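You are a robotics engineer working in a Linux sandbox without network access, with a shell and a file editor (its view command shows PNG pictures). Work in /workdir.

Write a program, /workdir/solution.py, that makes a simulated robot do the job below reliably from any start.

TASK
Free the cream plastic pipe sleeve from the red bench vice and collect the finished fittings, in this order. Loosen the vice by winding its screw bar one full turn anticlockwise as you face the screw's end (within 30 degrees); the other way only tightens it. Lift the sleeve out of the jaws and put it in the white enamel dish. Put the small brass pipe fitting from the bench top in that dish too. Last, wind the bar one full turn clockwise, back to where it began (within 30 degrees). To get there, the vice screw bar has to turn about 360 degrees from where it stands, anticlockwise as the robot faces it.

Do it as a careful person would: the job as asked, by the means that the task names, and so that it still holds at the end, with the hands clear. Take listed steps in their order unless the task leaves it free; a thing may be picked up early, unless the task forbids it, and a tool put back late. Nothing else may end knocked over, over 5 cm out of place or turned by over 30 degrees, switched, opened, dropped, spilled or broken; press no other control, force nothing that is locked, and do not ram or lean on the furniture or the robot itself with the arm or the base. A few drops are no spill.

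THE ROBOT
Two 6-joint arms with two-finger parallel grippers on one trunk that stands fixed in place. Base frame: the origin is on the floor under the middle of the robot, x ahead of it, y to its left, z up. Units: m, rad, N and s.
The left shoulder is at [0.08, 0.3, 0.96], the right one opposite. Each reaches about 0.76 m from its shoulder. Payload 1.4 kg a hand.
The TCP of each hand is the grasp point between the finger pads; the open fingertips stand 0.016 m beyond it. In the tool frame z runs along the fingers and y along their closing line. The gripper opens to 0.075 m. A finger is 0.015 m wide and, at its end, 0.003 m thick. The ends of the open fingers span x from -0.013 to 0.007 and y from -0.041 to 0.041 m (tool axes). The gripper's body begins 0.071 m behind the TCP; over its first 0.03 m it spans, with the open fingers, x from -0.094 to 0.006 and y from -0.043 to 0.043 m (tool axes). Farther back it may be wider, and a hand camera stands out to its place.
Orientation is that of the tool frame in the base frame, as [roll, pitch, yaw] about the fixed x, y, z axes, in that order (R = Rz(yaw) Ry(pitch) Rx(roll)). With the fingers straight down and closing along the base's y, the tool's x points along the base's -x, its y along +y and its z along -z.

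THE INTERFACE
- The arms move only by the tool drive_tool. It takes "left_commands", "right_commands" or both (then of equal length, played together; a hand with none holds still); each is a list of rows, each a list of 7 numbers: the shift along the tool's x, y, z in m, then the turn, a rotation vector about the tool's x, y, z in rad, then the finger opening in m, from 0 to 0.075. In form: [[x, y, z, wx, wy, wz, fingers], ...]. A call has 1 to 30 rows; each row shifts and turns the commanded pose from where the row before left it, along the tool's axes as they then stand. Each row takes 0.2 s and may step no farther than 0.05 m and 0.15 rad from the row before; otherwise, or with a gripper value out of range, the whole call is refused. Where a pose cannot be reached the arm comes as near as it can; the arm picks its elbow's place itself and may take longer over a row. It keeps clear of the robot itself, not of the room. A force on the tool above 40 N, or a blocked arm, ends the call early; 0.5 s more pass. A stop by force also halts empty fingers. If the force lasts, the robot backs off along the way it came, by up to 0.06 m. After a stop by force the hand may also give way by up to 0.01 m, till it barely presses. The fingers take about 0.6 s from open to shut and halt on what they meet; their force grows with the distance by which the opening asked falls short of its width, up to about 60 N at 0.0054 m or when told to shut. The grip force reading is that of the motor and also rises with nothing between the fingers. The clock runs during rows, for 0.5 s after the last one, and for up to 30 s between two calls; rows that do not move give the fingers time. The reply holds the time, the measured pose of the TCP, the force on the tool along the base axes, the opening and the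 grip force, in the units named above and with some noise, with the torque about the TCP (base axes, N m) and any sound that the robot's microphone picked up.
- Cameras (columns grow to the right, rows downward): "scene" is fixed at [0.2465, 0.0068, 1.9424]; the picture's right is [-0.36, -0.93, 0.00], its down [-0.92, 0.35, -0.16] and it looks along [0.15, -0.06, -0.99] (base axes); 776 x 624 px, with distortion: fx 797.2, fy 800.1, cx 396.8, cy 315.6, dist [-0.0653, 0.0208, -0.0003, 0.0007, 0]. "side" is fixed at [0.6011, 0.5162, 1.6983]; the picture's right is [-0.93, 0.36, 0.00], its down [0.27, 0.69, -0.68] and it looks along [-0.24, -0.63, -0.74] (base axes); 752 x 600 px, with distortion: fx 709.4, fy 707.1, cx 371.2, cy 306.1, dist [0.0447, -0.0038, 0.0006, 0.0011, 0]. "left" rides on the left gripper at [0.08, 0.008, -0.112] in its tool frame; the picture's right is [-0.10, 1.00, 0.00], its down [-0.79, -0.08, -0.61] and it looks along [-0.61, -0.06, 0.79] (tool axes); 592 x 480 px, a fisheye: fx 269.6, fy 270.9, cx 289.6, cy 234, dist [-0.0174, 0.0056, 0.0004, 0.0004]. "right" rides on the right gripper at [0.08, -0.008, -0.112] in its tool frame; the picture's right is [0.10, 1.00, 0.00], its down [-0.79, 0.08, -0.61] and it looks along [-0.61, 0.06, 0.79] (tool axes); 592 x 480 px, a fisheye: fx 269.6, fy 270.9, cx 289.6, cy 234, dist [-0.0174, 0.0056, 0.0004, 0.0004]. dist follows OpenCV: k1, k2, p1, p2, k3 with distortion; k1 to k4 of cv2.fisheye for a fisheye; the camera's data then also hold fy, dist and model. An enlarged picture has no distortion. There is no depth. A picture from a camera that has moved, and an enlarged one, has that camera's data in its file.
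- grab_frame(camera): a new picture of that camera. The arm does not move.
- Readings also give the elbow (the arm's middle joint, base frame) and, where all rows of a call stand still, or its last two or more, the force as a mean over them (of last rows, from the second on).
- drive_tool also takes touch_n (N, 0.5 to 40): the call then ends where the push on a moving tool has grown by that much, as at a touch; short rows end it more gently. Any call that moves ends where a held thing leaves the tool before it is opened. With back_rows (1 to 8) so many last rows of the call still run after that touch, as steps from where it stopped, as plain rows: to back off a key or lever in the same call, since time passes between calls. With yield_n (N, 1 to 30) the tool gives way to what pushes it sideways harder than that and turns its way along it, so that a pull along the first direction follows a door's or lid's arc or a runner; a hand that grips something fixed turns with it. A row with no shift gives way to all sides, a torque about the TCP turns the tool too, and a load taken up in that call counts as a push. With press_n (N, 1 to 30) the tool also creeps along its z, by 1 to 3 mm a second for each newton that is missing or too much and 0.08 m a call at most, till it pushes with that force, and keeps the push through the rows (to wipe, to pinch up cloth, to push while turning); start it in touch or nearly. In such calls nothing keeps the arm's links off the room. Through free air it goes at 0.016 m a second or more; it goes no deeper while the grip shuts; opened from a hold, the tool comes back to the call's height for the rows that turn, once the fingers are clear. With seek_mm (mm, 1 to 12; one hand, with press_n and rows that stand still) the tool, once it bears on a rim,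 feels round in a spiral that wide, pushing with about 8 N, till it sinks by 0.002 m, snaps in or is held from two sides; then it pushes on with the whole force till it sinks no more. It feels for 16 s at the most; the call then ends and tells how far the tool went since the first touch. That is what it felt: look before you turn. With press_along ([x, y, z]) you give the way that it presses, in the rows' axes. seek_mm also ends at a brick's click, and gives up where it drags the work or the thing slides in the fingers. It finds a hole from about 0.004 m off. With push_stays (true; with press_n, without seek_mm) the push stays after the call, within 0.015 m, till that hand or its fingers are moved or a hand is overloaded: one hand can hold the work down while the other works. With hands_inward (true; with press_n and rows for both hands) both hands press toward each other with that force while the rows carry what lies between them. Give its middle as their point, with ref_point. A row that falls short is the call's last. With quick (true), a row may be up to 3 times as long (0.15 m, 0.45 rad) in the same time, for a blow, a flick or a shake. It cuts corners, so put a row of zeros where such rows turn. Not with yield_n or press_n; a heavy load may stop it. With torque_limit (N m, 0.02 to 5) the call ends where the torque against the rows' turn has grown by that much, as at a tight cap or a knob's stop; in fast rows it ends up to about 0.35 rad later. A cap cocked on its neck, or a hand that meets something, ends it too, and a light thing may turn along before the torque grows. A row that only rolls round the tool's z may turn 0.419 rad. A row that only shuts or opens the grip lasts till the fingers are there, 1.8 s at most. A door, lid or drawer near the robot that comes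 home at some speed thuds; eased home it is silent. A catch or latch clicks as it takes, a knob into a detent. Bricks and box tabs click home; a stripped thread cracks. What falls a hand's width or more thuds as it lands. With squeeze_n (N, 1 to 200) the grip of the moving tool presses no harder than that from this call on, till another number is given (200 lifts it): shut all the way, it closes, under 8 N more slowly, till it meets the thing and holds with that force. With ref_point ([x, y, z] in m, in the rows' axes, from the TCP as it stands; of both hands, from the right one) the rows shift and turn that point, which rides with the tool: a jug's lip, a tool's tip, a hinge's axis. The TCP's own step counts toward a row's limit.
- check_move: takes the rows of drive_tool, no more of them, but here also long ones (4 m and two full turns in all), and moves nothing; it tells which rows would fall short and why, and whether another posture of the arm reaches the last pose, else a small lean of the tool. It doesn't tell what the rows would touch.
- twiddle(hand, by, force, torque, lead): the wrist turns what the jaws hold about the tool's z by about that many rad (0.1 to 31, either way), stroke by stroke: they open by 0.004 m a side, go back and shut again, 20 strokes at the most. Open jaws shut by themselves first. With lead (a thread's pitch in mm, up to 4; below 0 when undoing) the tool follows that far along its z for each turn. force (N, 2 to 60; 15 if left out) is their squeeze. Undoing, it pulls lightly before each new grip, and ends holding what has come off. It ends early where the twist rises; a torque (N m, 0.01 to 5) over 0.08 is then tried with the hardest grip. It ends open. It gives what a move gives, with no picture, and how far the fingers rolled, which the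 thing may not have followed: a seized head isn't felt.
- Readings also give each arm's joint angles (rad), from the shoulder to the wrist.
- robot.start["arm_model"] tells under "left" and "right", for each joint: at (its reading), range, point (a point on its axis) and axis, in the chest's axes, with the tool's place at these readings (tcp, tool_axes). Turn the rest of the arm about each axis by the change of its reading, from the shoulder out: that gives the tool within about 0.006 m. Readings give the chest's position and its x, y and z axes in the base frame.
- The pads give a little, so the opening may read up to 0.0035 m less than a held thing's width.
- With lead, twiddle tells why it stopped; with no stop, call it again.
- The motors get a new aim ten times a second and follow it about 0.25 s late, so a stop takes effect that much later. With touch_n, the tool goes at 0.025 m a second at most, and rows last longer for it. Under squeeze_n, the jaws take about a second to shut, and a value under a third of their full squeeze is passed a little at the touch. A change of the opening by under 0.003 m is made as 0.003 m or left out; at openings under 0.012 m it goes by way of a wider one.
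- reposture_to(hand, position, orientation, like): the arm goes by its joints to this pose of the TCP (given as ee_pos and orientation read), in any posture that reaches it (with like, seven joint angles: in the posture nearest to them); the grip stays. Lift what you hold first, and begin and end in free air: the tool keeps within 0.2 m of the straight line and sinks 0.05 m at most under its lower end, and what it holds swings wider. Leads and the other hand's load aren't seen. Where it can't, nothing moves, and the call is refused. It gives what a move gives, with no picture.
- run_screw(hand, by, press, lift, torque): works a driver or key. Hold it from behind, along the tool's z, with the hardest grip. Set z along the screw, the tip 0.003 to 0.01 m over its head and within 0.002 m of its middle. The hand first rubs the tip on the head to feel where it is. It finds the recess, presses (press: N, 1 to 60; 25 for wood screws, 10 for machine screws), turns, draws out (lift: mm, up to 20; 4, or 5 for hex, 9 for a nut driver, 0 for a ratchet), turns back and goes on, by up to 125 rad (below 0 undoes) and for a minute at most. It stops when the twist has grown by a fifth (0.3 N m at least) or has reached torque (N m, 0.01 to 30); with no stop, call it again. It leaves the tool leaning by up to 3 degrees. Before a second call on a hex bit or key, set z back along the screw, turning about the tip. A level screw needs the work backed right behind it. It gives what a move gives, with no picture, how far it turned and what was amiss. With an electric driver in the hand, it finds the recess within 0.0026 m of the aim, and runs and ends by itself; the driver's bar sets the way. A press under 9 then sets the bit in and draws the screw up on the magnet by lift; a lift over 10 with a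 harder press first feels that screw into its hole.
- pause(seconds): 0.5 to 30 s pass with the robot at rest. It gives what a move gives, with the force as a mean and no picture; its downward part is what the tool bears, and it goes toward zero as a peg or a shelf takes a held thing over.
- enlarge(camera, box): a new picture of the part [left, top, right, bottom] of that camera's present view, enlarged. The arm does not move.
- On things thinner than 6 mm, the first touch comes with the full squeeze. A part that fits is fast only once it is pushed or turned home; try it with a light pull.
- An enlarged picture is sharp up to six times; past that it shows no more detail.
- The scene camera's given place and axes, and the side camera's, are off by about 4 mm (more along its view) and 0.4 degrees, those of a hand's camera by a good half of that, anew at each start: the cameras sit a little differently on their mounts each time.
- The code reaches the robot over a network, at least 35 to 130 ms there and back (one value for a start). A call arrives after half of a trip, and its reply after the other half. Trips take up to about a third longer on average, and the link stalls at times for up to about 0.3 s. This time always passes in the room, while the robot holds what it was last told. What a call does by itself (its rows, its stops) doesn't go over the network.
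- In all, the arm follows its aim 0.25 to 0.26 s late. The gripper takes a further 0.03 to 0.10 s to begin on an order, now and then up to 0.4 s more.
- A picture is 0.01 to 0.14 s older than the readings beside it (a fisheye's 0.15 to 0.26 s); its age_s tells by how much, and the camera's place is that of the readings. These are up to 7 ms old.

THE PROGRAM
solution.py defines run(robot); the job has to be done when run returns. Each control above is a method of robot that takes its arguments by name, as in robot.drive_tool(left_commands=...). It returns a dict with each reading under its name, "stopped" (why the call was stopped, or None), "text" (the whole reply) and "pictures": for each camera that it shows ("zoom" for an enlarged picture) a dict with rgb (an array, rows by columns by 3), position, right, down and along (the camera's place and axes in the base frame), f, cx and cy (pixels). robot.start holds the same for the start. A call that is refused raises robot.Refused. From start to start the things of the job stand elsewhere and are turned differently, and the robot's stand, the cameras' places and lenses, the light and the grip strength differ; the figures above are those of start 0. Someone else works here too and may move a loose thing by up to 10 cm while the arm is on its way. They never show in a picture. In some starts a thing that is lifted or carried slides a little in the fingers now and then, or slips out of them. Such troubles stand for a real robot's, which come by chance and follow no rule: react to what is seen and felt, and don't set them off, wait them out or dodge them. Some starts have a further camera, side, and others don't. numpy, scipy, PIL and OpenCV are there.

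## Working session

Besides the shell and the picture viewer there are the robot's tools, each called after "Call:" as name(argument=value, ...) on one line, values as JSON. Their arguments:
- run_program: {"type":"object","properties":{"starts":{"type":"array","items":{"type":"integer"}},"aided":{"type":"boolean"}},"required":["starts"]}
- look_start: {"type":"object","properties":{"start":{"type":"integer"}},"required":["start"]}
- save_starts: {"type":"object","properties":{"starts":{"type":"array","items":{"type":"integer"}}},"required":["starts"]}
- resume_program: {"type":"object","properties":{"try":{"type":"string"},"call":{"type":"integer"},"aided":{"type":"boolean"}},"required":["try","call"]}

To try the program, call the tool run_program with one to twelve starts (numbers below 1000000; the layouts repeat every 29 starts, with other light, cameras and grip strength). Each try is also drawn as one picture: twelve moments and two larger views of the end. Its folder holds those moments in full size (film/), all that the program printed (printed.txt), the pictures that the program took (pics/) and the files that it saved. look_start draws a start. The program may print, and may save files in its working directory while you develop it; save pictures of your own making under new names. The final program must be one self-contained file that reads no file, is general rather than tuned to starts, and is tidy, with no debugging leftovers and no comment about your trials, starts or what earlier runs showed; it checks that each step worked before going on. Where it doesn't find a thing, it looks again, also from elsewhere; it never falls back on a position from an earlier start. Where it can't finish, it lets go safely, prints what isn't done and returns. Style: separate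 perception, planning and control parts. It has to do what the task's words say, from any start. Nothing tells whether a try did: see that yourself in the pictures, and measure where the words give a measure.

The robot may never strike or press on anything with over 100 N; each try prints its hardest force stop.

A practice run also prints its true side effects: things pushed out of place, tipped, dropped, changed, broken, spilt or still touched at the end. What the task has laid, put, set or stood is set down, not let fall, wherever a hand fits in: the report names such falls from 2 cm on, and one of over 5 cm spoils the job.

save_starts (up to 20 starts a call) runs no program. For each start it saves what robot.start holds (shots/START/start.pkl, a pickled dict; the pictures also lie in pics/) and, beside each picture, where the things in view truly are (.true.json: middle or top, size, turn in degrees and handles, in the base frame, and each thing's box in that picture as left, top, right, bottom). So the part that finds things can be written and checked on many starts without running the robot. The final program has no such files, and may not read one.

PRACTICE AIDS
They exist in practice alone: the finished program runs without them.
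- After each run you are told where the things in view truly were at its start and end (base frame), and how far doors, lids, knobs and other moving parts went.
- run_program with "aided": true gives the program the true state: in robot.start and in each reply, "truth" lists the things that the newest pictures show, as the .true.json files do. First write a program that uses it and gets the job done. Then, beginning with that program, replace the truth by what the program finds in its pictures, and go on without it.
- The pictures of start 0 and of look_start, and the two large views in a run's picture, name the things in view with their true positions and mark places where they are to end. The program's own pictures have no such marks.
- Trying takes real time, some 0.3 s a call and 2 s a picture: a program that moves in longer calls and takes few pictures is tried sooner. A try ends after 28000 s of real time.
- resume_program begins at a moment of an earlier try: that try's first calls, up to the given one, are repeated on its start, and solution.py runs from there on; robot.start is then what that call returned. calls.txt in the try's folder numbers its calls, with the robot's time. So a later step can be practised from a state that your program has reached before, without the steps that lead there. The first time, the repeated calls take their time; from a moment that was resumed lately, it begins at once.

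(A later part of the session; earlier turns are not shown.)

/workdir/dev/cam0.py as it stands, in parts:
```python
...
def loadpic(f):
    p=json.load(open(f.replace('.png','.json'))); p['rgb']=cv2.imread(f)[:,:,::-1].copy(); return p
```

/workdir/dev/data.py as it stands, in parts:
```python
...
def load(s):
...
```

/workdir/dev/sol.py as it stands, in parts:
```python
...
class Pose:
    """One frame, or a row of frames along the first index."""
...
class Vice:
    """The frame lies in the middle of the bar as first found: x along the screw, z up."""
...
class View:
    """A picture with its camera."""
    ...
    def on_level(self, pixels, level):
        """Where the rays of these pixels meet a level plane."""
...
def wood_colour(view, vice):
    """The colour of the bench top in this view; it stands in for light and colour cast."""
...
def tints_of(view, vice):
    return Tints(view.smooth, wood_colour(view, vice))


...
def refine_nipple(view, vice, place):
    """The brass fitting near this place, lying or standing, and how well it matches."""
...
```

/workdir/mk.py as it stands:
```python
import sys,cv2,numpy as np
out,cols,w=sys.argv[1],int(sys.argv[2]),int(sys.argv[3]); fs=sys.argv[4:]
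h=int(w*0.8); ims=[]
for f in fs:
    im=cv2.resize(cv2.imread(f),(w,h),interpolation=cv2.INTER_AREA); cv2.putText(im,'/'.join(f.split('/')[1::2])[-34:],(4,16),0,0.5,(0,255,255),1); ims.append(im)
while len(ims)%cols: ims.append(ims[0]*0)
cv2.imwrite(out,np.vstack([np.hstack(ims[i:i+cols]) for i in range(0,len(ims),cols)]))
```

```bash
cd /workdir/runs/009_start0; ls | tr '\n' ' ' | cut -c1-300; echo; cut -c1-190 $(find . -name log.txt)
```

```text
calls.txt film film.png fit002.jpg fit004.jpg fit009.jpg fit011.jpg fit015.jpg fit017.jpg fit025.jpg fit028.jpg fit041.jpg fit052.jpg fit062.jpg fit063.jpg fit066.jpg fit070.jpg fit072.jpg fit079.jpg fit091.jpg fit094.jpg fit098.jpg fit103.jpg fit109.jpg fit118.jpg fit119.jpg fit120.jpg fit121.jpg f

  0.0 #2 VICE True [ 378.  -182.9  944.5] [ 4.   4.1 -2.5]
  0.0 #5 SURVEY scene dish [163.3 179.9 -28. ] [164.2 180.8 -28. ] | sleeve [92.4  0.  90. ] [ 0.8 -0.   0.6] [92.4 -0.  90. ] 53 | brass fitting [174.3 333.7 -32.9] [-1.   0.2 -0. ] [174.3 
  7.2 #6    send r 14 at [-106.9 -127.8  155.5] err [-0.3 -0.2  1. ] [-0.3  0.4  0.1] f [ 1.  -0.1  4.1] w 0.0750
 11.0 #7    send l 14 at [-163.4  469.7  155.1] err [-0.7  0.   0.6] [0.2 0.3 0.2] f [0.  2.3 1.8] w 0.0750
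 11.0 #9 VICE True [ 378.1 -182.9  944.4] [ 4.1  4.1 -2.6]
 11.0 #12 SURVEY scene dish [163.3 179.9 -28. ] [164.2 180.8 -28. ] | sleeve [92.4  0.  90. ] [0.8 0.  0.6] [92.4 -0.  90. ] 53 | brass fitting [174.4 333.7 -32.9] [-1.   0.2 -0. ] [174.3 33
 11.0 #12 == wind 
 11.0 #12  crank R 2.2 [ 90.9  -9.5 -40.7]
 11.0 #12  crank L 1190.7 [99.9  0.  -5.2]
 15.5 #13    send r 1 at [-107.1 -127.7  155.7] err [-0.5 -0.1  1.1] [-0.1  0.3  0. ] f [-0.2  2.3  0.6] w 0.0420
 15.5 #13 == make_stroke right
 20.3 #14    send r 19 at [-62.5 -40.7  27.8] err [-0.3  0.7 -0.1] [-0.5  0.5  0.4] f [ 0.6 -1.1  2.4] w 0.0420
 20.3 #15  PLACE right Vice 0.87 [-0.8 -4.4 -1.4 -2.7  0.7 -0.9] shift [0.8 4.4 1.4] twist [-0.2  1.9  2.2]
 20.3 #15  BAR thought 0.0 read -1.0 clarity 0.82 true 0.0
 22.5 #16    send r 5 at [-34.8 -43.9  17.9] err [0.6 0.2 2.9] [ 0.3 -0.5  0. ] f [-3.4  1.3  1.5] w 0.0420
 22.5 #17  PLACE right Vice 0.88 [ 1.4 -1.1 -0.  -0.  -0.  -0. ] shift [-0.6  5.5  1.4] twist [-0.2  2.   2.2]
 22.5 #17  BAR thought -1.0 read -0.5 clarity 0.85 true 0.0
 24.2 #18    send r 5 at [-24.3 -44.7   9.7] err [0.4 1.  2.2] [ 0.3 -0.2 -0.1] f [-0.7  1.1  2.6] w 0.0420
 24.2 #18   reach miss [ 0.2 -0.8  0.7 -0.  -0.3  0.2]
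 26.2 #19    send r 7 at [  2.4 -48.6  -2.8] err [-0.   0.7  1. ] [ 0.  -0.3 -0.2] f [-0.3  0.7  2.4] w 0.0420
 26.2 #19   reach miss [0.4 0.3 1.2 0.3 0.  0. ]
 29.9 #20    send r 1 at [  2.6 -48.8  -3.5] err [0.2 0.5 0.3] [ 0.1 -0.2  0.1] f [0.2 0.3 0.8] w 0.0092
 37.7 #22    send r 32 at [-2.  46.5 26.6] err [-1.9 -1.1 27.4] [ 5.  -7.1 -4.9] f [-12.7   1.9   8.7] w 0.0198
 38.6 #23    send r 1 at [-5.3 46.2 18.2] err [-5.2 -1.1 19. ] [ 0.9 -4.3 -2.5] f [-12.4  -1.6   4.4] w 0.0420
 41.0 #24    send r 9 at [-36.8  49.2  14. ] err [ 1.4 -2.8 -2.3] [-1.  -0.1 -0.2] f [ 0.7  1.2 -2.5] w 0.0418
 41.0 #25  PLACE right Vice 0.86 [-0.7  3.6  6.3 -1.5  0.2 -2.1] shift [ 0.   1.9 -4.9] twist [-0.2 -0.6  2.8]
 41.0 #25  BAR thought 150.3 read 158.3 clarity 0.79 true 161.5
 41.9 #26    send r 1 at [-35.8  45.7   7.7] err [ 1.5 -2.8 -2.3] [-1.  -0.1 -0.2] f [ 0.4  1.1 -1.3] w 0.0418
 41.9 #26 == make_stroke right
 44.4 #27    send r 7 at [-39.5  48.8  33.1] err [-1.3  0.5 -0.5] [-0.1  0.2  0.5] f [-1.8 -1.6 -0.7] w 0.0418
 44.4 #28  PLACE right Vice 0.93 [ 1.5 -2.   0.2 -0.1 -0.6 -0.5] shift [-1.5  3.9 -5. ] twist [-0.9 -0.9  2.6]
 44.4 #28  BAR thought 158.3 read 164.3 clarity 0.76 true 161.5
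 46.3 #29    send r 6 at [-26.4  49.5  26.4] err [-0.9  1.2  2.2] [ 0.6 -0.2  0.1] f [-1.7 -0.5  1.6] w 0.0418
 46.3 #29   reach miss [-0.4 -0.8 -2.7 -0.7  0.4  0.4]
 48.2 #30    send r 7 at [-5.4 45.6 17.3] err [-6.3  1.3  7.7] [-0.1 -0.8 -0.3] f [-10.6   1.4   5.6] w 0.0415
 49.8 #31    send r 5 at [-4.8 45.9 16.4] err [-9.1  1.7 10.4] [-1.  -1.7 -0.5] f [-13.6   0.4   3.4] w 0.0418
 51.4 #32    send r 5 at [-4.4 45.8 16.1] err [-12.2   1.8  13.6] [-1.9 -2.6 -0.8] f [-18.6   3.4   5. ] w 0.0418
 52.9 #33    send r 5 at [-4.1 45.8 15.8] err [-15.4   2.   16.8] [-2.8 -3.3 -1.2] f [-22.2   3.5   6.3] w 0.0418
 52.9 #33   reach miss [ 4.  -0.3 -4.   1.2  1.   0.5]
 55.9 #34    send r 1 at [-0.5 44.4 24. ] err [-12.    0.3  25. ] [-3.1 -4.5 -1.9] f [-20.1   5.    9.7] w 0.0180
 58.3 #35 TEXT ['stopped in row 8 (right hand): the held thing left the tool; the commanded pose is now the measured one']
 58.3 #35 SETBACK stopped in row 8 (right hand): the held thing left the tool; the commanded pose is now the measured one
 59.3 #36    send r 1 at [ 2.  52.4 -8.7] err [0.3 0.5 0.1] [ 0.6 -0.3 -0. ] f [ 0.1 -0.1 -0.7] w 0.0420
 61.7 #37    send r 9 at [-35.6  54.1   3.2] err [ 0.7 -1.9 -5.1] [-0.7  0.8  0.3] f [ 1.8 -0.6 -2.3] w 0.0420
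 62.4 #38    send r 1 at [-35.5  54.2   3.2] err [ 0.8 -1.8 -5.1] [-0.7  0.8  0.3] f [ 1.6 -0.5 -3. ] w 0.0420
 62.4 #38 == make_stroke right
 70.6 #40    send r 33 at [-38.4 -43.6  25.4] err [ 0.2 -0.1  1.6] [-0.3  0.1  0.2] f [-1.2  1.6  2.9] w 0.0420
 70.6 #41  PLACE right Vice 0.91 [-0.1 -2.7 -5.1 -0.7 -0.7 -2.5] shift [-1.4  6.5  0.1] twist [-0.6  1.8  2. ]
 70.6 #41  BAR thought 189.6 read 183.1 clarity 0.87 true 185.7
 72.5 #42    send r 6 at [-27.7 -44.1  13.4] err [-0.3  1.2  1.6] [-0.2 -0.1  0.7] f [-1.5  0.8  2.5] w 0.0420
 72.5 #42   reach miss [ 0.5 -1.3 -0.1 -0.1  0.1 -0.6]
 74.4 #43    send r 7 at [ -3.  -50.   -3.9] err [-3.1 -0.4 -3.6] [ 0.   0.7 -0.2] f [-3.5 -0.5 -0.4] w 0.0420
 76.0 #44    send r 5 at [ -0.5 -49.7  -0.3] err [-2.9 -1.6 -4.3] [ 0.1  0.8 -0.3] f [-2.5 -0.4  0.5] w 0.0420
 77.5 #45    send r 5 at [  0.2 -48.1   1.6] err [-2.3 -1.3 -3.7] [-0.   0.6 -0.2] f [-0.4 -1.3 -1.7] w 0.0420
 77.5 #45   reach miss [-0.6 -0.  -0.2  0.1  0.2 -0. ]
 80.5 #46    send r 1 at [  0.5 -48.    0.8] err [-2.  -1.2 -4.5] [-0.3  0.7  0.1] f [-1.9 -0.5 -0.4] w 0.0112
 85.2 #47 TEXT ['stopped in row 18 (right hand): the held thing left the tool; the commanded pose is now the measured one']
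 85.2 #47 SETBACK stopped in row 18 (right hand): the held thing left the tool; the commanded pose is now the measured one
 86.3 #48    send r 1 at [-1.   7.2 49.6] err [0.  0.  0.1] [ 0.1 -0.1 -0.1] f [0.  0.1 0.2] w 0.0423
 88.7 #49    send r 9 at [-39.6  11.4  60.8] err [-0.4  0.2 -5.8] [-0.6  0.6  0.3] f [ 2.  -0.6 -2.4] w 0.0423
 89.4 #50    send r 1 at [-39.6  11.3  60.8] err [-0.4  0.1 -5.8] [-0.6  0.6  0.3] f [ 0.7  0.5 -1.8] w 0.0423
 89.4 #50 == make_stroke right
 91.5 #51    send r 5 at [-39.6  10.5  62.2] err [ 0.5 -0.3 -1.1] [-1.2  0.1  0. ] f [1.7 4.1 0.6] w 0.0423
 91.5 #52  PLACE right Vice 0.97 [ 0.7  0.6  5.5 -0.   1.8 -1.1] shift [-2.1  5.9 -5.5] twist [-1.4 -0.2  1.9]
 91.5 #52  BAR thought 278.3 read 279.3 clarity 0.91 true 278.4
 93.2 #53    send r 5 at [-30.8   9.5  58.6] err [-1.8 -0.9 -0.6] [ 0.1 -0.5  0.1] f [-2.  -1.7 -1.3] w 0.0423
 93.2 #53   reach miss [ 2.3  0.6 -0.5 -1.2  0.6 -0. ]
 95.1 #54    send r 7 at [-2.8  6.8 45.5] err [-2.7 -1.5 -1.3] [-0.1  0.2 -0.3] f [-2.6  0.3 -0.5] w 0.0423
 95.1 #54   reach miss [ 0.9  0.6  0.7  0.2 -0.7  0.4]
 98.1 #55    send r 1 at [-1.3  7.1 46.7] err [-1.2 -1.3 -0.1] [-0.4 -0.1 -0.4] f [-0.7  0.9  1.1] w 0.0100
102.7 #56 TEXT ['stopped in row 16 (right hand): the held thing left the tool; the commanded pose is now the measured one']
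102.7 #56 SETBACK stopped in row 16 (right hand): the held thing left the tool; the commanded pose is now the measured one
103.7 #57    send r 1 at [-1.4 55.1  3.9] err [0.  0.  0.3] [-0.5  0.1  0.2] f [ 0.1 -0.4 -0.4] w 0.0425
106.1 #58    send r 9 at [-38.6  58.5  16. ] err [ 0.9 -0.8 -4.7] [-1.9  0.7  0.3] f [ 1.  -0.6 -2.1] w 0.0425
106.8 #59    send r 1 at [-38.6  58.5  16. ] err [ 0.9 -0.8 -4.7] [-1.9  0.7  0.3] f [ 1.4  0.  -2.3] w 0.0425
106.8 #59 == make_stroke right
114.8 #61    send r 32 at [-41.  -44.3  17.7] err [ 0.4 -0.3  5. ] [-1.5  0.4  0.2] f [0.8 2.1 1.1] w 0.0425
114.8 #62  PLACE right Vice 0.91 [-1.1 -0.4 -6.1 -1.1 -0.9 -1.8] shift [-0.9  6.3  0.6] twist [-0.4  1.9  1.9]
114.8 #62  BAR thought 356.3 read 353.8 clarity 0.88 true 351.8
114.8 #63  PLACE right Vice 0.91 [-0.5  0.5 -0.  -0.1 -0.  -0.1] shift [-0.4  5.8  0.6] twist [-0.4  2.   1.9]
114.8 #63  BAR thought 353.8 read 353.8 clarity 0.87 true 351.8
114.8 #63 == collect sleeve
114.8 #63 == search_for sleeve
119.9 #64    send r 19 at [-105.5 -126.   158.7] err [1.2 1.5 4.1] [-0.7 -0.  -0. ] f [ 0.4 -1.9 -0.9] w 0.0425
119.9 #67 SURVEY scene dish [163.3 179.9 -28. ] [164.2 180.8 -28. ] | sleeve [92.4  0.  90. ] [0.8 0.  0.6] [92.4 -0.  90. ] 52 | brass fitting [174.4 333.7 -32.9] [-1.   0.2 -0. ] [174.3 33
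119.9 #67  grasp R False 0.5 tilt 27 incl 0 [-2.1 -0.   0.5]
119.9 #67   plan_into_dish R 3.6 tilt 29 incl 20 [180.9 171.5 -11.6] [ 0.7 -0.5  0.5]
119.9 #67  grasp L False 3.3 tilt 64 incl -7 [-2.6 -0.   6. ]
119.9 #67   plan_into_dish L 2.1 tilt 38 incl 14 [178.9 171.8 -17.8] [ 0.4 -0.9  0.2]
119.9 #67 == pick right
124.3 #68    send r 1 at [-105.5 -126.4  158.7] err [1.2 1.1 4.1] [-0.8  0.1 -0.1] f [-0.8 -1.9 -3.3] w 0.0615
127.8 #69    send r 12 at [ 77.2  -0.7 152.9] err [-0.7 -0.2  4.7] [-0.7 -0.1  0.5] f [-5.1 -3.7 -5.1] w 0.0615
127.8 #70  PLACE right Vice 0.95 [ 1.9  0.8  2.7 -0.8  3.  -0.3] shift [-2.2  5.  -2. ] twist [-1.4 -1.   2.2]
129.8 #71    send r 7 at [ 81.9   0.4 122.3] err [-2.1  0.6  5.3] [-1.2  0.   0.3] f [-7.2 -2.9 -5.4] w 0.0615
129.8 #71   reach miss [ 1.5 -0.8 -0.6  0.5 -0.1  0.2]
129.8 #72  PLACE right Vice 0.97 [ 0.2 -0.7 -2.7 -0.2  0.5 -0.3] shift [-2.5  5.7  0.7] twist [-1.7 -1.5  2.1]
132.1 #73    send r 8 at [92.2  0.5 85.8] err [-0.2  0.8  1.6] [-1.4  0.3  0. ] f [3.  1.5 3.1] w 0.0615
133.7 #74    send r 5 at [92.2  0.5 85.9] err [ 1.4  0.9 -1.2] [-1.6  0.6 -0.2] f [3.  2.  0.8] w 0.0615
135.2 #75    send r 5 at [91.4  1.4 89.1] err [ 2.3  2.1 -0.9] [-1.3  0.5 -0.1] f [2.9 1.4 0.1] w 0.0615
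135.2 #75   reach miss [-1.3 -1.3  0.4 -0.2  0.1 -0. ]
138.1 #76    send r 1 at [89.5  1.1 91. ] err [0.3 2.  1. ] [-1.   0.6  0.2] f [-4.5 -0.9  1. ] w 0.0343
140.8 #77    send r 11 at [ 76.6  -0.6 153.7] err [-0.3  0.8  5. ] [-0.8 -0.1  0.4] f [-5.1 -2.  -4.2] w 0.0343
140.8 #77 == put right
140.8 #77   plan_into_dish R 4.0 tilt 35 incl 22 [180.7 172.4 -10.8] [ 0.6 -0.6  0.6]
146.6 #78    send r 18 at [163.8 172.4  48.8] err [-2.   1.5  1.5] [-1.   0.1  0.6] f [3.9 2.3 1.7] w 0.0343
146.6 #79  PLACE right Dish 0.98 [-0.9 -1.   1.6 -0.1 -0.7 -0. ] shift [-1.5  6.7 -0.9] twist [-1.4 -0.9  2.2]
149.1 #80    send r 9 at [175.3 172.   -1.3] err [-1.7  0.7 -6. ] [-1.9  0.8  0.5] f [6.  3.8 2.7] w 0.0343
150.7 #81    send r 5 at [175.6 172.6   1.5] err [-1.2  0.7 -8.2] [-1.9  1.   0.4] f [11.7  7.7  2.5] w 0.0343
152.2 #82    send r 5 at [175.4 172.6   4. ] err [-0.9  0.5 -9.5] [-1.6  1.   0.2] f [-3.5 -2.1 -3.2] w 0.0343
152.2 #82   reach miss [-0.4  0.2  2.3 -0.2 -0.   0.2]
153.8 #83    send r 5 at [179.5 173.7   0.7] err [-0.2  0.6  2.4] [-1.   0.1 -0.1] f [2.6 1.1 1.6] w 0.0343
155.3 #84    send r 5 at [178.2 173.1  -5.9] err [-1.3  0.2  0.8] [-1.1  0.2  0. ] f [1.6 1.3 0.1] w 0.0343
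156.9 #85    send r 5 at [179.4 173.6  -5.8] err [-0.6  0.3  5.2] [-0.7 -0.4  0. ] f [0.6 0.1 1. ] w 0.0343
158.4 #86    send r 5 at [178.5 173.  -10.9] err [-1.1 -0.2  4.5] [-0.7 -0.3  0. ] f [-7.9 -3.3 -1.9] w 0.0343
158.4 #86   reach miss [ 0.4  0.5 -0.4 -0.1  0.1  0. ]
159.8 #87    send r 1 at [178.2 173.8 -10.4] err [-1.3  0.7  5. ] [-0.8 -0.4  0.1] f [ 0.3 -1.1  0.8] w 0.0483
162.6 #88    send r 11 at [167.6 169.3  43.1] err [ 0.9 -1.7 -0. ] [-1.  -0.   0.3] f [-3.3 -1.8 -1.6] w 0.0483
162.6 #88 == search_for sleeve
167.4 #89    send r 19 at [-105.5 -125.8  162.2] err [1.2 1.7 7.6] [-0.8 -0.4 -0.2] f [1.5 3.3 3.8] w 0.0483
167.4 #92 SURVEY scene dish [163.5 179.9 -28. ] [165.2 180.9 -28. ] | sleeve [179.4 179.3 -25. ] [ 0.6  0.8 -0. ] [179.4 179.3 -25. ] 90 | brass fitting [174.4 333.7 -32.9] [-1.   0.2 -0. ] 
167.4 #92 == collect brass fitting
167.4 #92 == search_for brass fitting
167.4 #95 SURVEY scene dish [163.5 179.9 -28. ] [165.2 180.9 -28. ] | sleeve [179.4 179.3 -25. ] [ 0.6  0.8 -0. ] [179.4 179.3 -25. ] 90 | brass fitting [174.4 333.7 -32.9] [-1.   0.2 -0. ] 
167.4 #95  grasp R False 5.2 tilt 83 incl 0 [-1.2 -0.2  3.9]
167.4 #95   plan_into_dish R 5.0 tilt 31 incl 24 [138. 186. -15.] [-0.5 -0.3  0.8]
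167.4 #95  grasp R True 21.9 tilt 59 incl 0 [-1.   0.   8.1]
167.4 #95   plan_into_dish R 2.8 tilt 31 incl 6 [142.7 181.1 -21. ] [-0.   1.   0.1]
167.4 #95  grasp L False 3.1 tilt 54 incl 0 [-1.5 -0.   9.7]
167.4 #95   plan_into_dish L 5.3 tilt 35 incl -7 [143.8 197.4 -16.4] [-0.7  0.6  0.3]
167.4 #95  grasp L True 17.1 tilt 49 incl 0 [-1.  0.  9.]
167.4 #95   plan_into_dish L 2.6 tilt 33 incl 0 [146.7 193.2 -21.5] [ 0.7  0.7 -0. ]
167.4 #95 == pick left
174.4 #96    send l 1 at [-163.6  470.3  155.2] err [-0.8  0.6  0.6] [0.1 0.3 0.4] f [-0.4 -0.7  0.6] w 0.0520
178.3 #97    send l 15 at [140.3 346.3  25.6] err [-2.7  5.3 -1.4] [0.1 0.8 0.6] f [-5.6  2.7 -0.9] w 0.0520
178.3 #98  PLACE left brass fitting 0.98 [ 14.8 -16.    5.8  -0.   -0.1  -0.4] shift [-14.8  16.   -5.8] twist [-0.3  0.1 -0.2]
180.8 #99    send l 9 at [154.4 338.6   5.9] err [-1.8  5.   2.5] [0.2 0.4 0.3] f [-0.8  0.8  0.9] w 0.0520
182.3 #100    send l 5 at [156.2 338.3   6.5] err [0.7 4.3 6.3] [ 0.1 -0.5  0.1] f [-0.3  0.4  2.4] w 0.0520
183.9 #101    send l 5 at [155.5 337.6   4. ] err [2.1 3.1 7.4] [-0.3 -0.8  0.3] f [1.  1.2 1.3] w 0.0520
185.5 #102    send l 5 at [153.2 338.    1.5] err [1.4 2.6 6.5] [-0.3 -0.6  0.3] f [-0.2  1.1  1.5] w 0.0520
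185.5 #102   reach miss [ 0.3  0.7  0.4  0.1 -0.1 -0.1]
185.5 #103  PLACE left brass fitting 0.90 [-9.1  5.3  1.6 -0.  -0.1  0.1] shift [-5.7 10.7 -7.4] twist [-0.2  0.2 -0.1]
187.6 #104    send l 7 at [164.5 334.8 -27.2] err [-0.   1.7  7.8] [-0.3 -0.4  0.3] f [-2.6  1.9  2.7] w 0.0520
189.2 #105    send l 5 at [164.7 335.1 -27.2] err [-0.8  1.2  8.8] [-0.3 -0.3  0.4] f [-3.2  1.3  2.4] w 0.0520
189.2 #105   reach miss [ 1.1  0.6 -1.3 -0.  -0.1 -0.1]
191.1 #106    send l 1 at [165.5 334.9 -27.1] err [-0.   1.   8.9] [-0.5 -0.7  0.3] f [-1.4  0.7  2.7] w 0.0253
193.9 #107    send l 11 at [141.8 341.2   7.7] err [ -1.4   2.  -11.7] [0.2 1.3 0.3] f [ 2.7 -2.4 -2.6] w 0.0253
193.9 #107 == put left
193.9 #107   plan_into_dish L 5.3 tilt 34 incl 11 [142.9 196.5 -17.3] [-0.7  0.6  0.4]
198.1 #108    send l 12 at [127.  205.8  47.5] err [-0.2  3.1 -1.6] [-0.   0.5  0.6] f [-8.4  6.4 -5. ] w 0.0253
198.1 #109  PLACE left Dish 0.62 [-6.5 -0.2  5.4 -0.3 -0.2  0. ] shift [  0.8  10.9 -12.8] twist [-0.3  0.5 -0. ]
200.3 #110    send l 8 at [134.8 202.1  -3. ] err [  0.8   4.8 -12.3] [0.7 1.8 0.9] f [ 8.  -4.8  1.8] w 0.0253
201.9 #111    send l 5 at [134.  200.1   2.8] err [  0.2   3.7 -11.4] [0.4 1.4 0.7] f [ 9.4 -6.1  3.5] w 0.0253
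203.4 #112    send l 5 at [134.1 200.    6.3] err [  0.3   3.3 -11.8] [0.4 1.4 0.6] f [ 1.6 -0.2 -1.2] w 0.0253
203.4 #112   reach miss [-0.1  0.3  1.3 -0.  -0.1  0. ]
205.2 #113    send l 6 at [135.9 199.2  -9.2] err [ -0.6   3.3 -10.9] [0.6 1.7 0.5] f [ 5.5 -3.8  0.5] w 0.0253
205.2 #113   reach miss [ 0.8 -0.  -1.  -0.2 -0.2  0.1]
206.2 #114    send l 1 at [136.3 198.9  -8.9] err [ -0.2   2.9 -10.6] [0.5 1.4 0.5] f [ 6.1 -4.7  1.6] w 0.0393
209.0 #115    send l 11 at [129.2 202.7  62.9] err [2.  3.1 1.9] [-0.6 -0.1  0.5] f [-3.8  2.5 -2.7] w 0.0393
209.0 #115 == search_for brass fitting
214.5 #116    send l 23 at [-164.2  469.2  156.4] err [-1.5 -0.4  1.9] [ 0.5  0.4 -0.1] f [ 1.2 -2.   3.1] w 0.0393
214.5 #123 SURVEY scene dish [162.7 180.4 -28. ] [164.2 180.8 -28. ] | sleeve [181.9 174.5 -25. ] [ 0.5  0.9 -0. ] [181.9 174.5 -25. ] 90 | brass fitting NONE [145.4 198.1 -28. ] 28 bulbs 4 
214.5 #129 SURVEY side dish [162.7 180.4 -28. ] [164.2 180.8 -28. ] | sleeve [181.9 174.5 -25. ] [ 0.5  0.9 -0. ] [181.9 174.5 -25. ] 90 | brass fitting NONE [145.4 198.1 -28. ] 28 bulbs 4 c
220.7 #130    send r 12 at [ 44.9  83.7 215.5] err [-0.8  0.1  0.9] [-1.1  0.4 -0.1] f [-2.7 -3.1 -4.4] w 0.0483
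220.7 #136 SURVEY scene dish [162.7 180.4 -28. ] [164.2 180.8 -28. ] | sleeve [181.9 174.5 -25. ] [ 0.5  0.9 -0. ] [181.9 174.5 -25. ] 90 | brass fitting NONE [145.4 198.1 -28. ] 28 bulbs 4 
220.7 #137 SURVEY right dish [162.7 180.4 -28. ] [164.2 180.8 -28. ] | sleeve [181.9 174.5 -25. ] [ 0.5  0.9 -0. ] [181.9 174.5 -25. ] 90 | brass fitting NONE [145.4 198.1 -28. ] 28 bulbs 4 
225.8 #138    send r 12 at [-104.5 -124.7  162.5] err [2.3 2.7 7.9] [-1.1 -0.4  0.1] f [-0.1  2.6  1.3] w 0.0483
229.9 #139    send l 16 at [ 40.  331.  213.9] err [ 0.2  2.  -0.7] [-0.1  0.1  0.8] f [-3.1  1.9 -4.2] w 0.0393
229.9 #145 SURVEY scene dish [162.7 180.4 -28. ] [164.2 180.8 -28. ] | sleeve [181.9 174.5 -25. ] [ 0.5  0.9 -0. ] [181.9 174.5 -25. ] 90 | brass fitting NONE [145.4 198.1 -28. ] 28 bulbs 4 
229.9 #146 SURVEY left dish [162.7 180.4 -28. ] [164.2 180.8 -28. ] | sleeve [181.9 174.5 -25. ] [ 0.5  0.9 -0. ] [181.9 174.5 -25. ] 90 | brass fitting NONE [145.4 198.1 -28. ] 28 bulbs 4 c
235.8 #147    send l 16 at [-164.   469.8  154.7] err [-1.3  0.2  0.2] [ 0.1  0.4 -0.1] f [ 0.3  2.3 -1.4] w 0.0393
235.8 #147 SETBACK the brass fitting is not seen
235.8 #147 END cpu 32
```

```bash
cd /workdir; R=runs/009_start0; python3 mk.py v/a.png 3 640 $R/fit{028,079,098,103,109,119}.jpg $R/pics/091_zoom.png $R/pics/118_zoom.png $R/pics/137_right.png; ls $R/pics | grep png | tr '\n' ' '
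```

```text
000_left.png 000_right.png 000_scene.png 000_side.png 001_scene.png 002_zoom.png 003_scene.png 004_zoom.png 005_zoom.png 009_scene.png 010_zoom.png 011_scene.png 012_zoom.png 013_zoom.png 017_right.png 019_right.png 029_right.png 033_right.png 050_right.png 065_right.png 078_right.png 079_right.png 082_scene.png 083_zoom.png 084_zoom.png 088_right.png 090_right.png 099_right.png 112_scene.png 113_zoom.png 114_zoom.png 115_scene.png 116_zoom.png 117_zoom.png 121_left.png 126_left.png 133_left.png 143_scene.png 144_zoom.png 145_zoom.png 146_zoom.png 147_zoom.png 148_zoom.png 149_zoom.png 150_side.png 151_zoom.png 152_zoom.png 153_zoom.png 154_zoom.png 155_zoom.png 157_scene.png 158_zoom.png 159_zoom.png 160_zoom.png 161_zoom.png 162_zoom.png 163_right.png 166_scene.png 167_zoom.png 168_zoom.png 169_zoom.png 170_zoom.png 171_zoom.png 172_left.png [ WARN:0@0.019] global loadsave.cpp:275 findDecoder imread_('runs/009_start0/pics/091_zoom.png'): can't open/read file: check file path/integrity
Traceback (most recent call last):
  File "/workdir/mk.py", line 5, in <module>
    im=cv2.resize(cv2.imread(f),(w,h),interpolation=cv2.INTER_AREA); cv2.putText(im,'/'.join(f.split('/')[1::2])[-34:],(4,16),0,0.5,(0,255,255),1); ims.append(im)
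cv2.error: OpenCV(4.12.0) /io/opencv/modules/imgproc/src/resize.cpp:4208: error: (-215:Assertion failed) !ssize.empty() in function 'resize'
```

View /workdir/v/a.png

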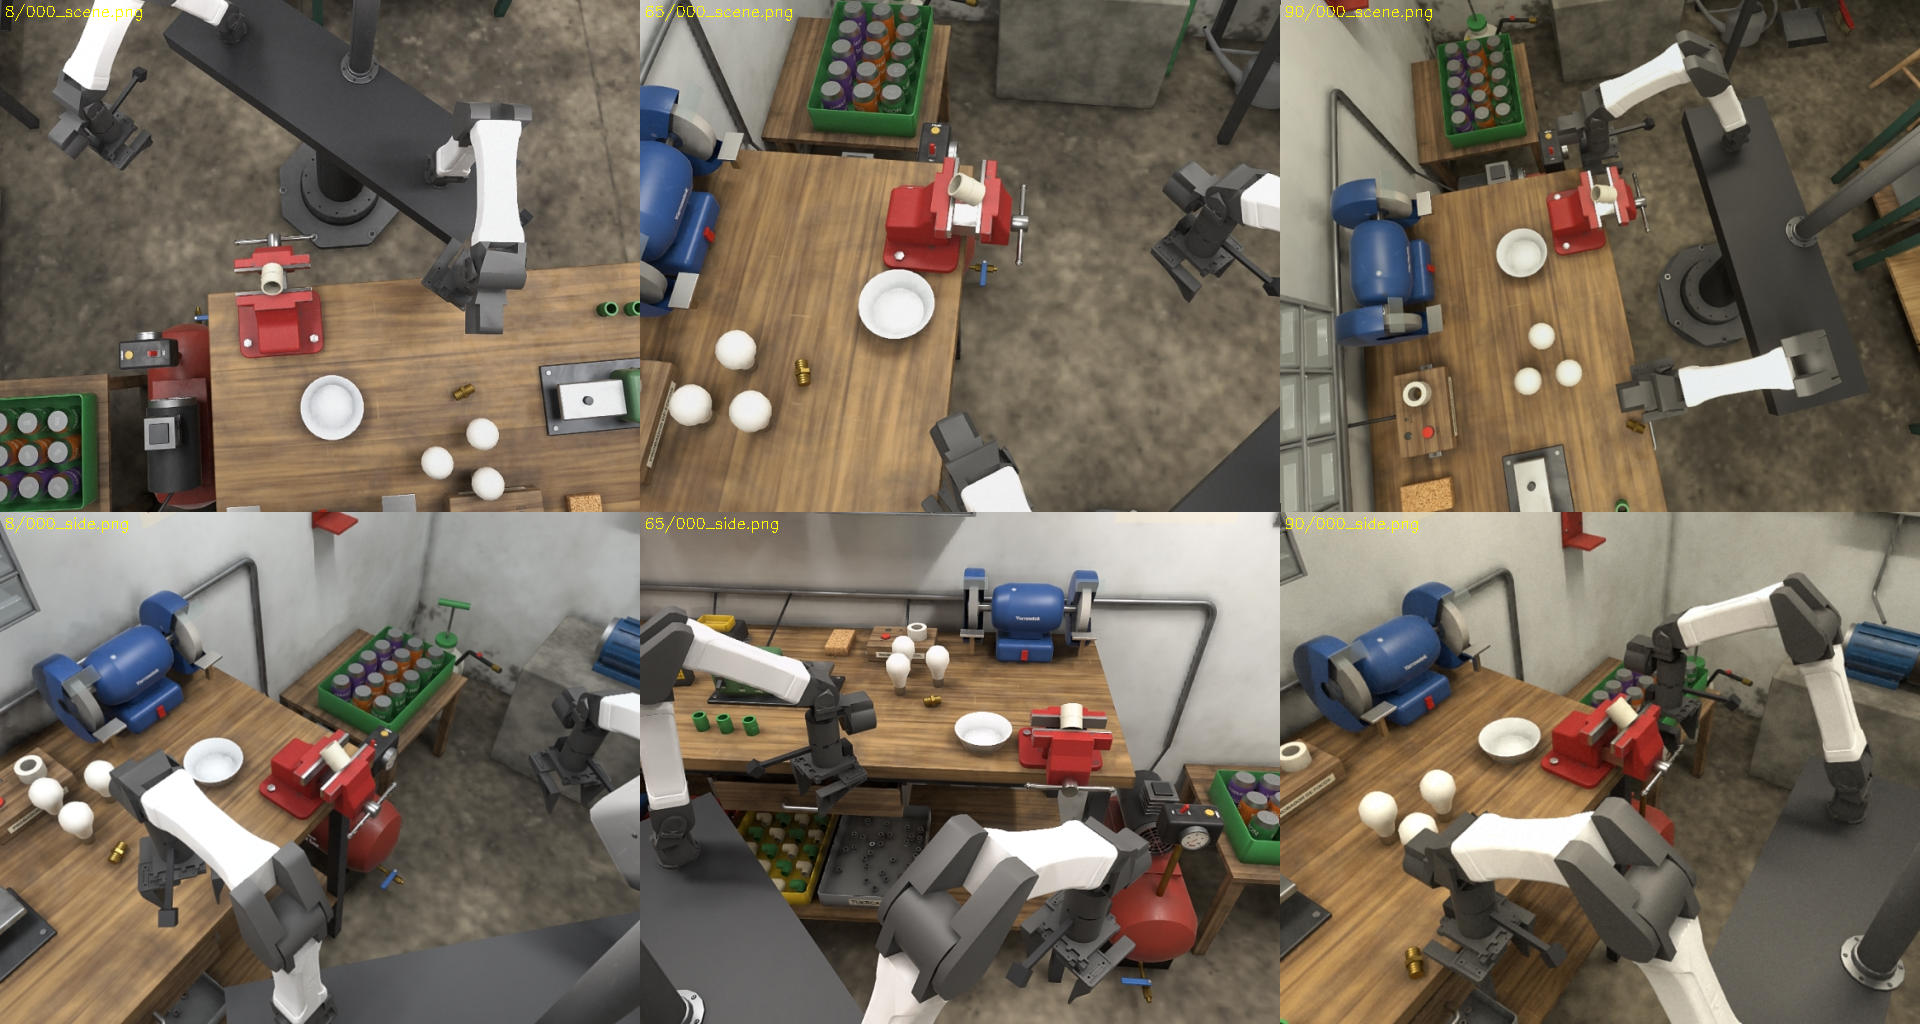

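```bash
cd /workdir; sed -i '2a import os\nif os.path.exists(out): os.remove(out)' mk.py; R=runs/009_start0; python3 mk.py v/a.png 3 600 $R/fit{079,098,103,109}.jpg $R/pics/113_zoom.png $R/pics/144_zoom.png
```

```text
(no output)
```

View /workdir/v/a.png

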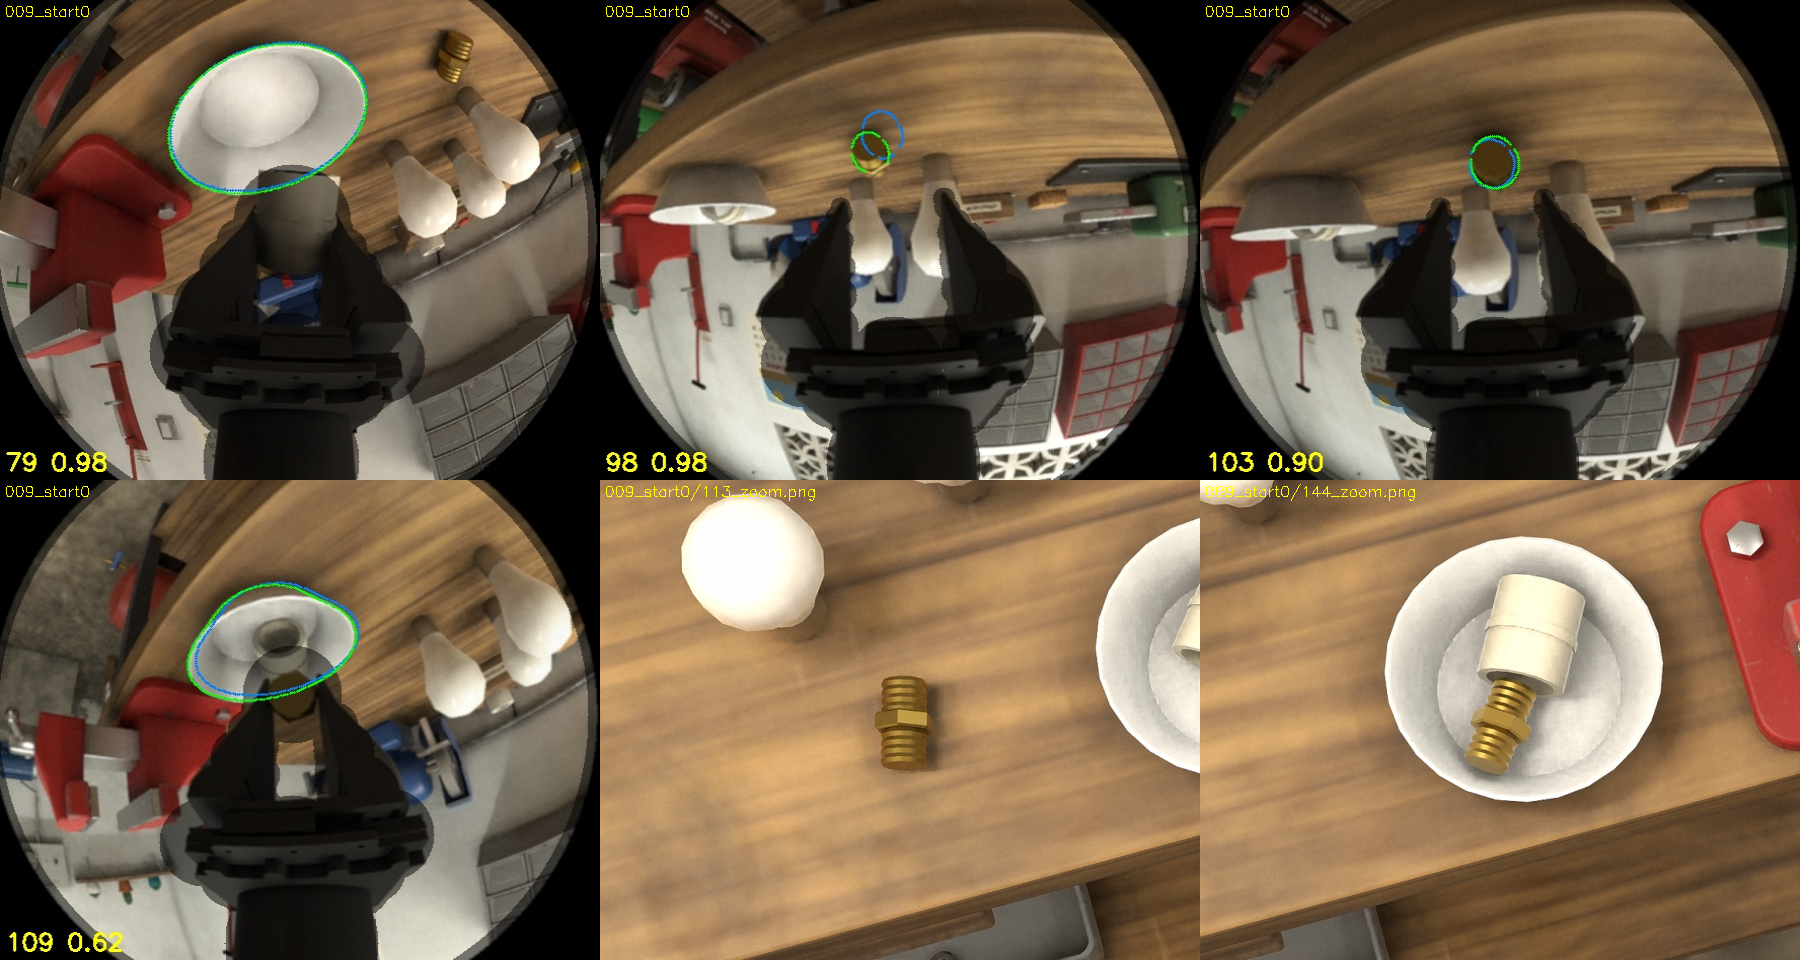

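```bash
cd /workdir/dev; cat > q.py <<'E'
from sol import *; from cam0 import loadpic; import pickle
R='../runs/009_start0/'; ims=[]
for n,f in ((118,'144_zoom'),(98,'121_left'),(109,'133_left')):
    d=pickle.load(open(R+'view%03d.pkl'%n,'rb')); v=View(loadpic(R+'pics/%s.png'%f)); v.pose=Pose(*d['pose']); V=Vice(Pose(*d['vice'][:2]),*d['vice'][2:]); t=tints_of(v,V); print(wood_colour(v,V),v.size,v.focal)
    if n==118:
        p=v.on_level(v.size/2,V.bench_level+.013); print(refine_nipple(v,V,p))
    ims.append(np.hstack([cv2.resize((np.clip(x,0,1)*255).astype(np.uint8),(480,400)) for x in (t.brass,t.pale,t.yellower+.5,t.wood)]))
cv2.imwrite('../v/a.png',np.vstack(ims))
E
python3 q.py; cat ../runs/009_start0/calls.txt | sed -n 116,122p | cut -c1-200
```

```text
[169.1799  130.77365  89.76374] [776 628] [3031. 3031.]
(Fitting(kind=Kind(name='brass fitting', span=0.04, body_radius=0.0101, collar_span=0.007, radius=0.0131, hollow=False, squeeze=30), centre=array([ 5.41576087e-01, -1.63652619e-04,  9.11443823e-01]), axis=array([-7.51291040e-01,  6.59971039e-01, -1.34793896e-12])), np.float64(0.38202247191011235))
[136.74408 107.39727  73.50747] [592 480] [269.6 270.9]
[127.82575  99.06264  66.10479] [592 480] [269.6 270.9]
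116 214.5 s drive_tool
117 214.5 s grab_frame
118 214.7 s enlarge
119 214.9 s enlarge
120 215.2 s enlarge
121 215.4 s enlarge
122 215.7 s enlarge
```

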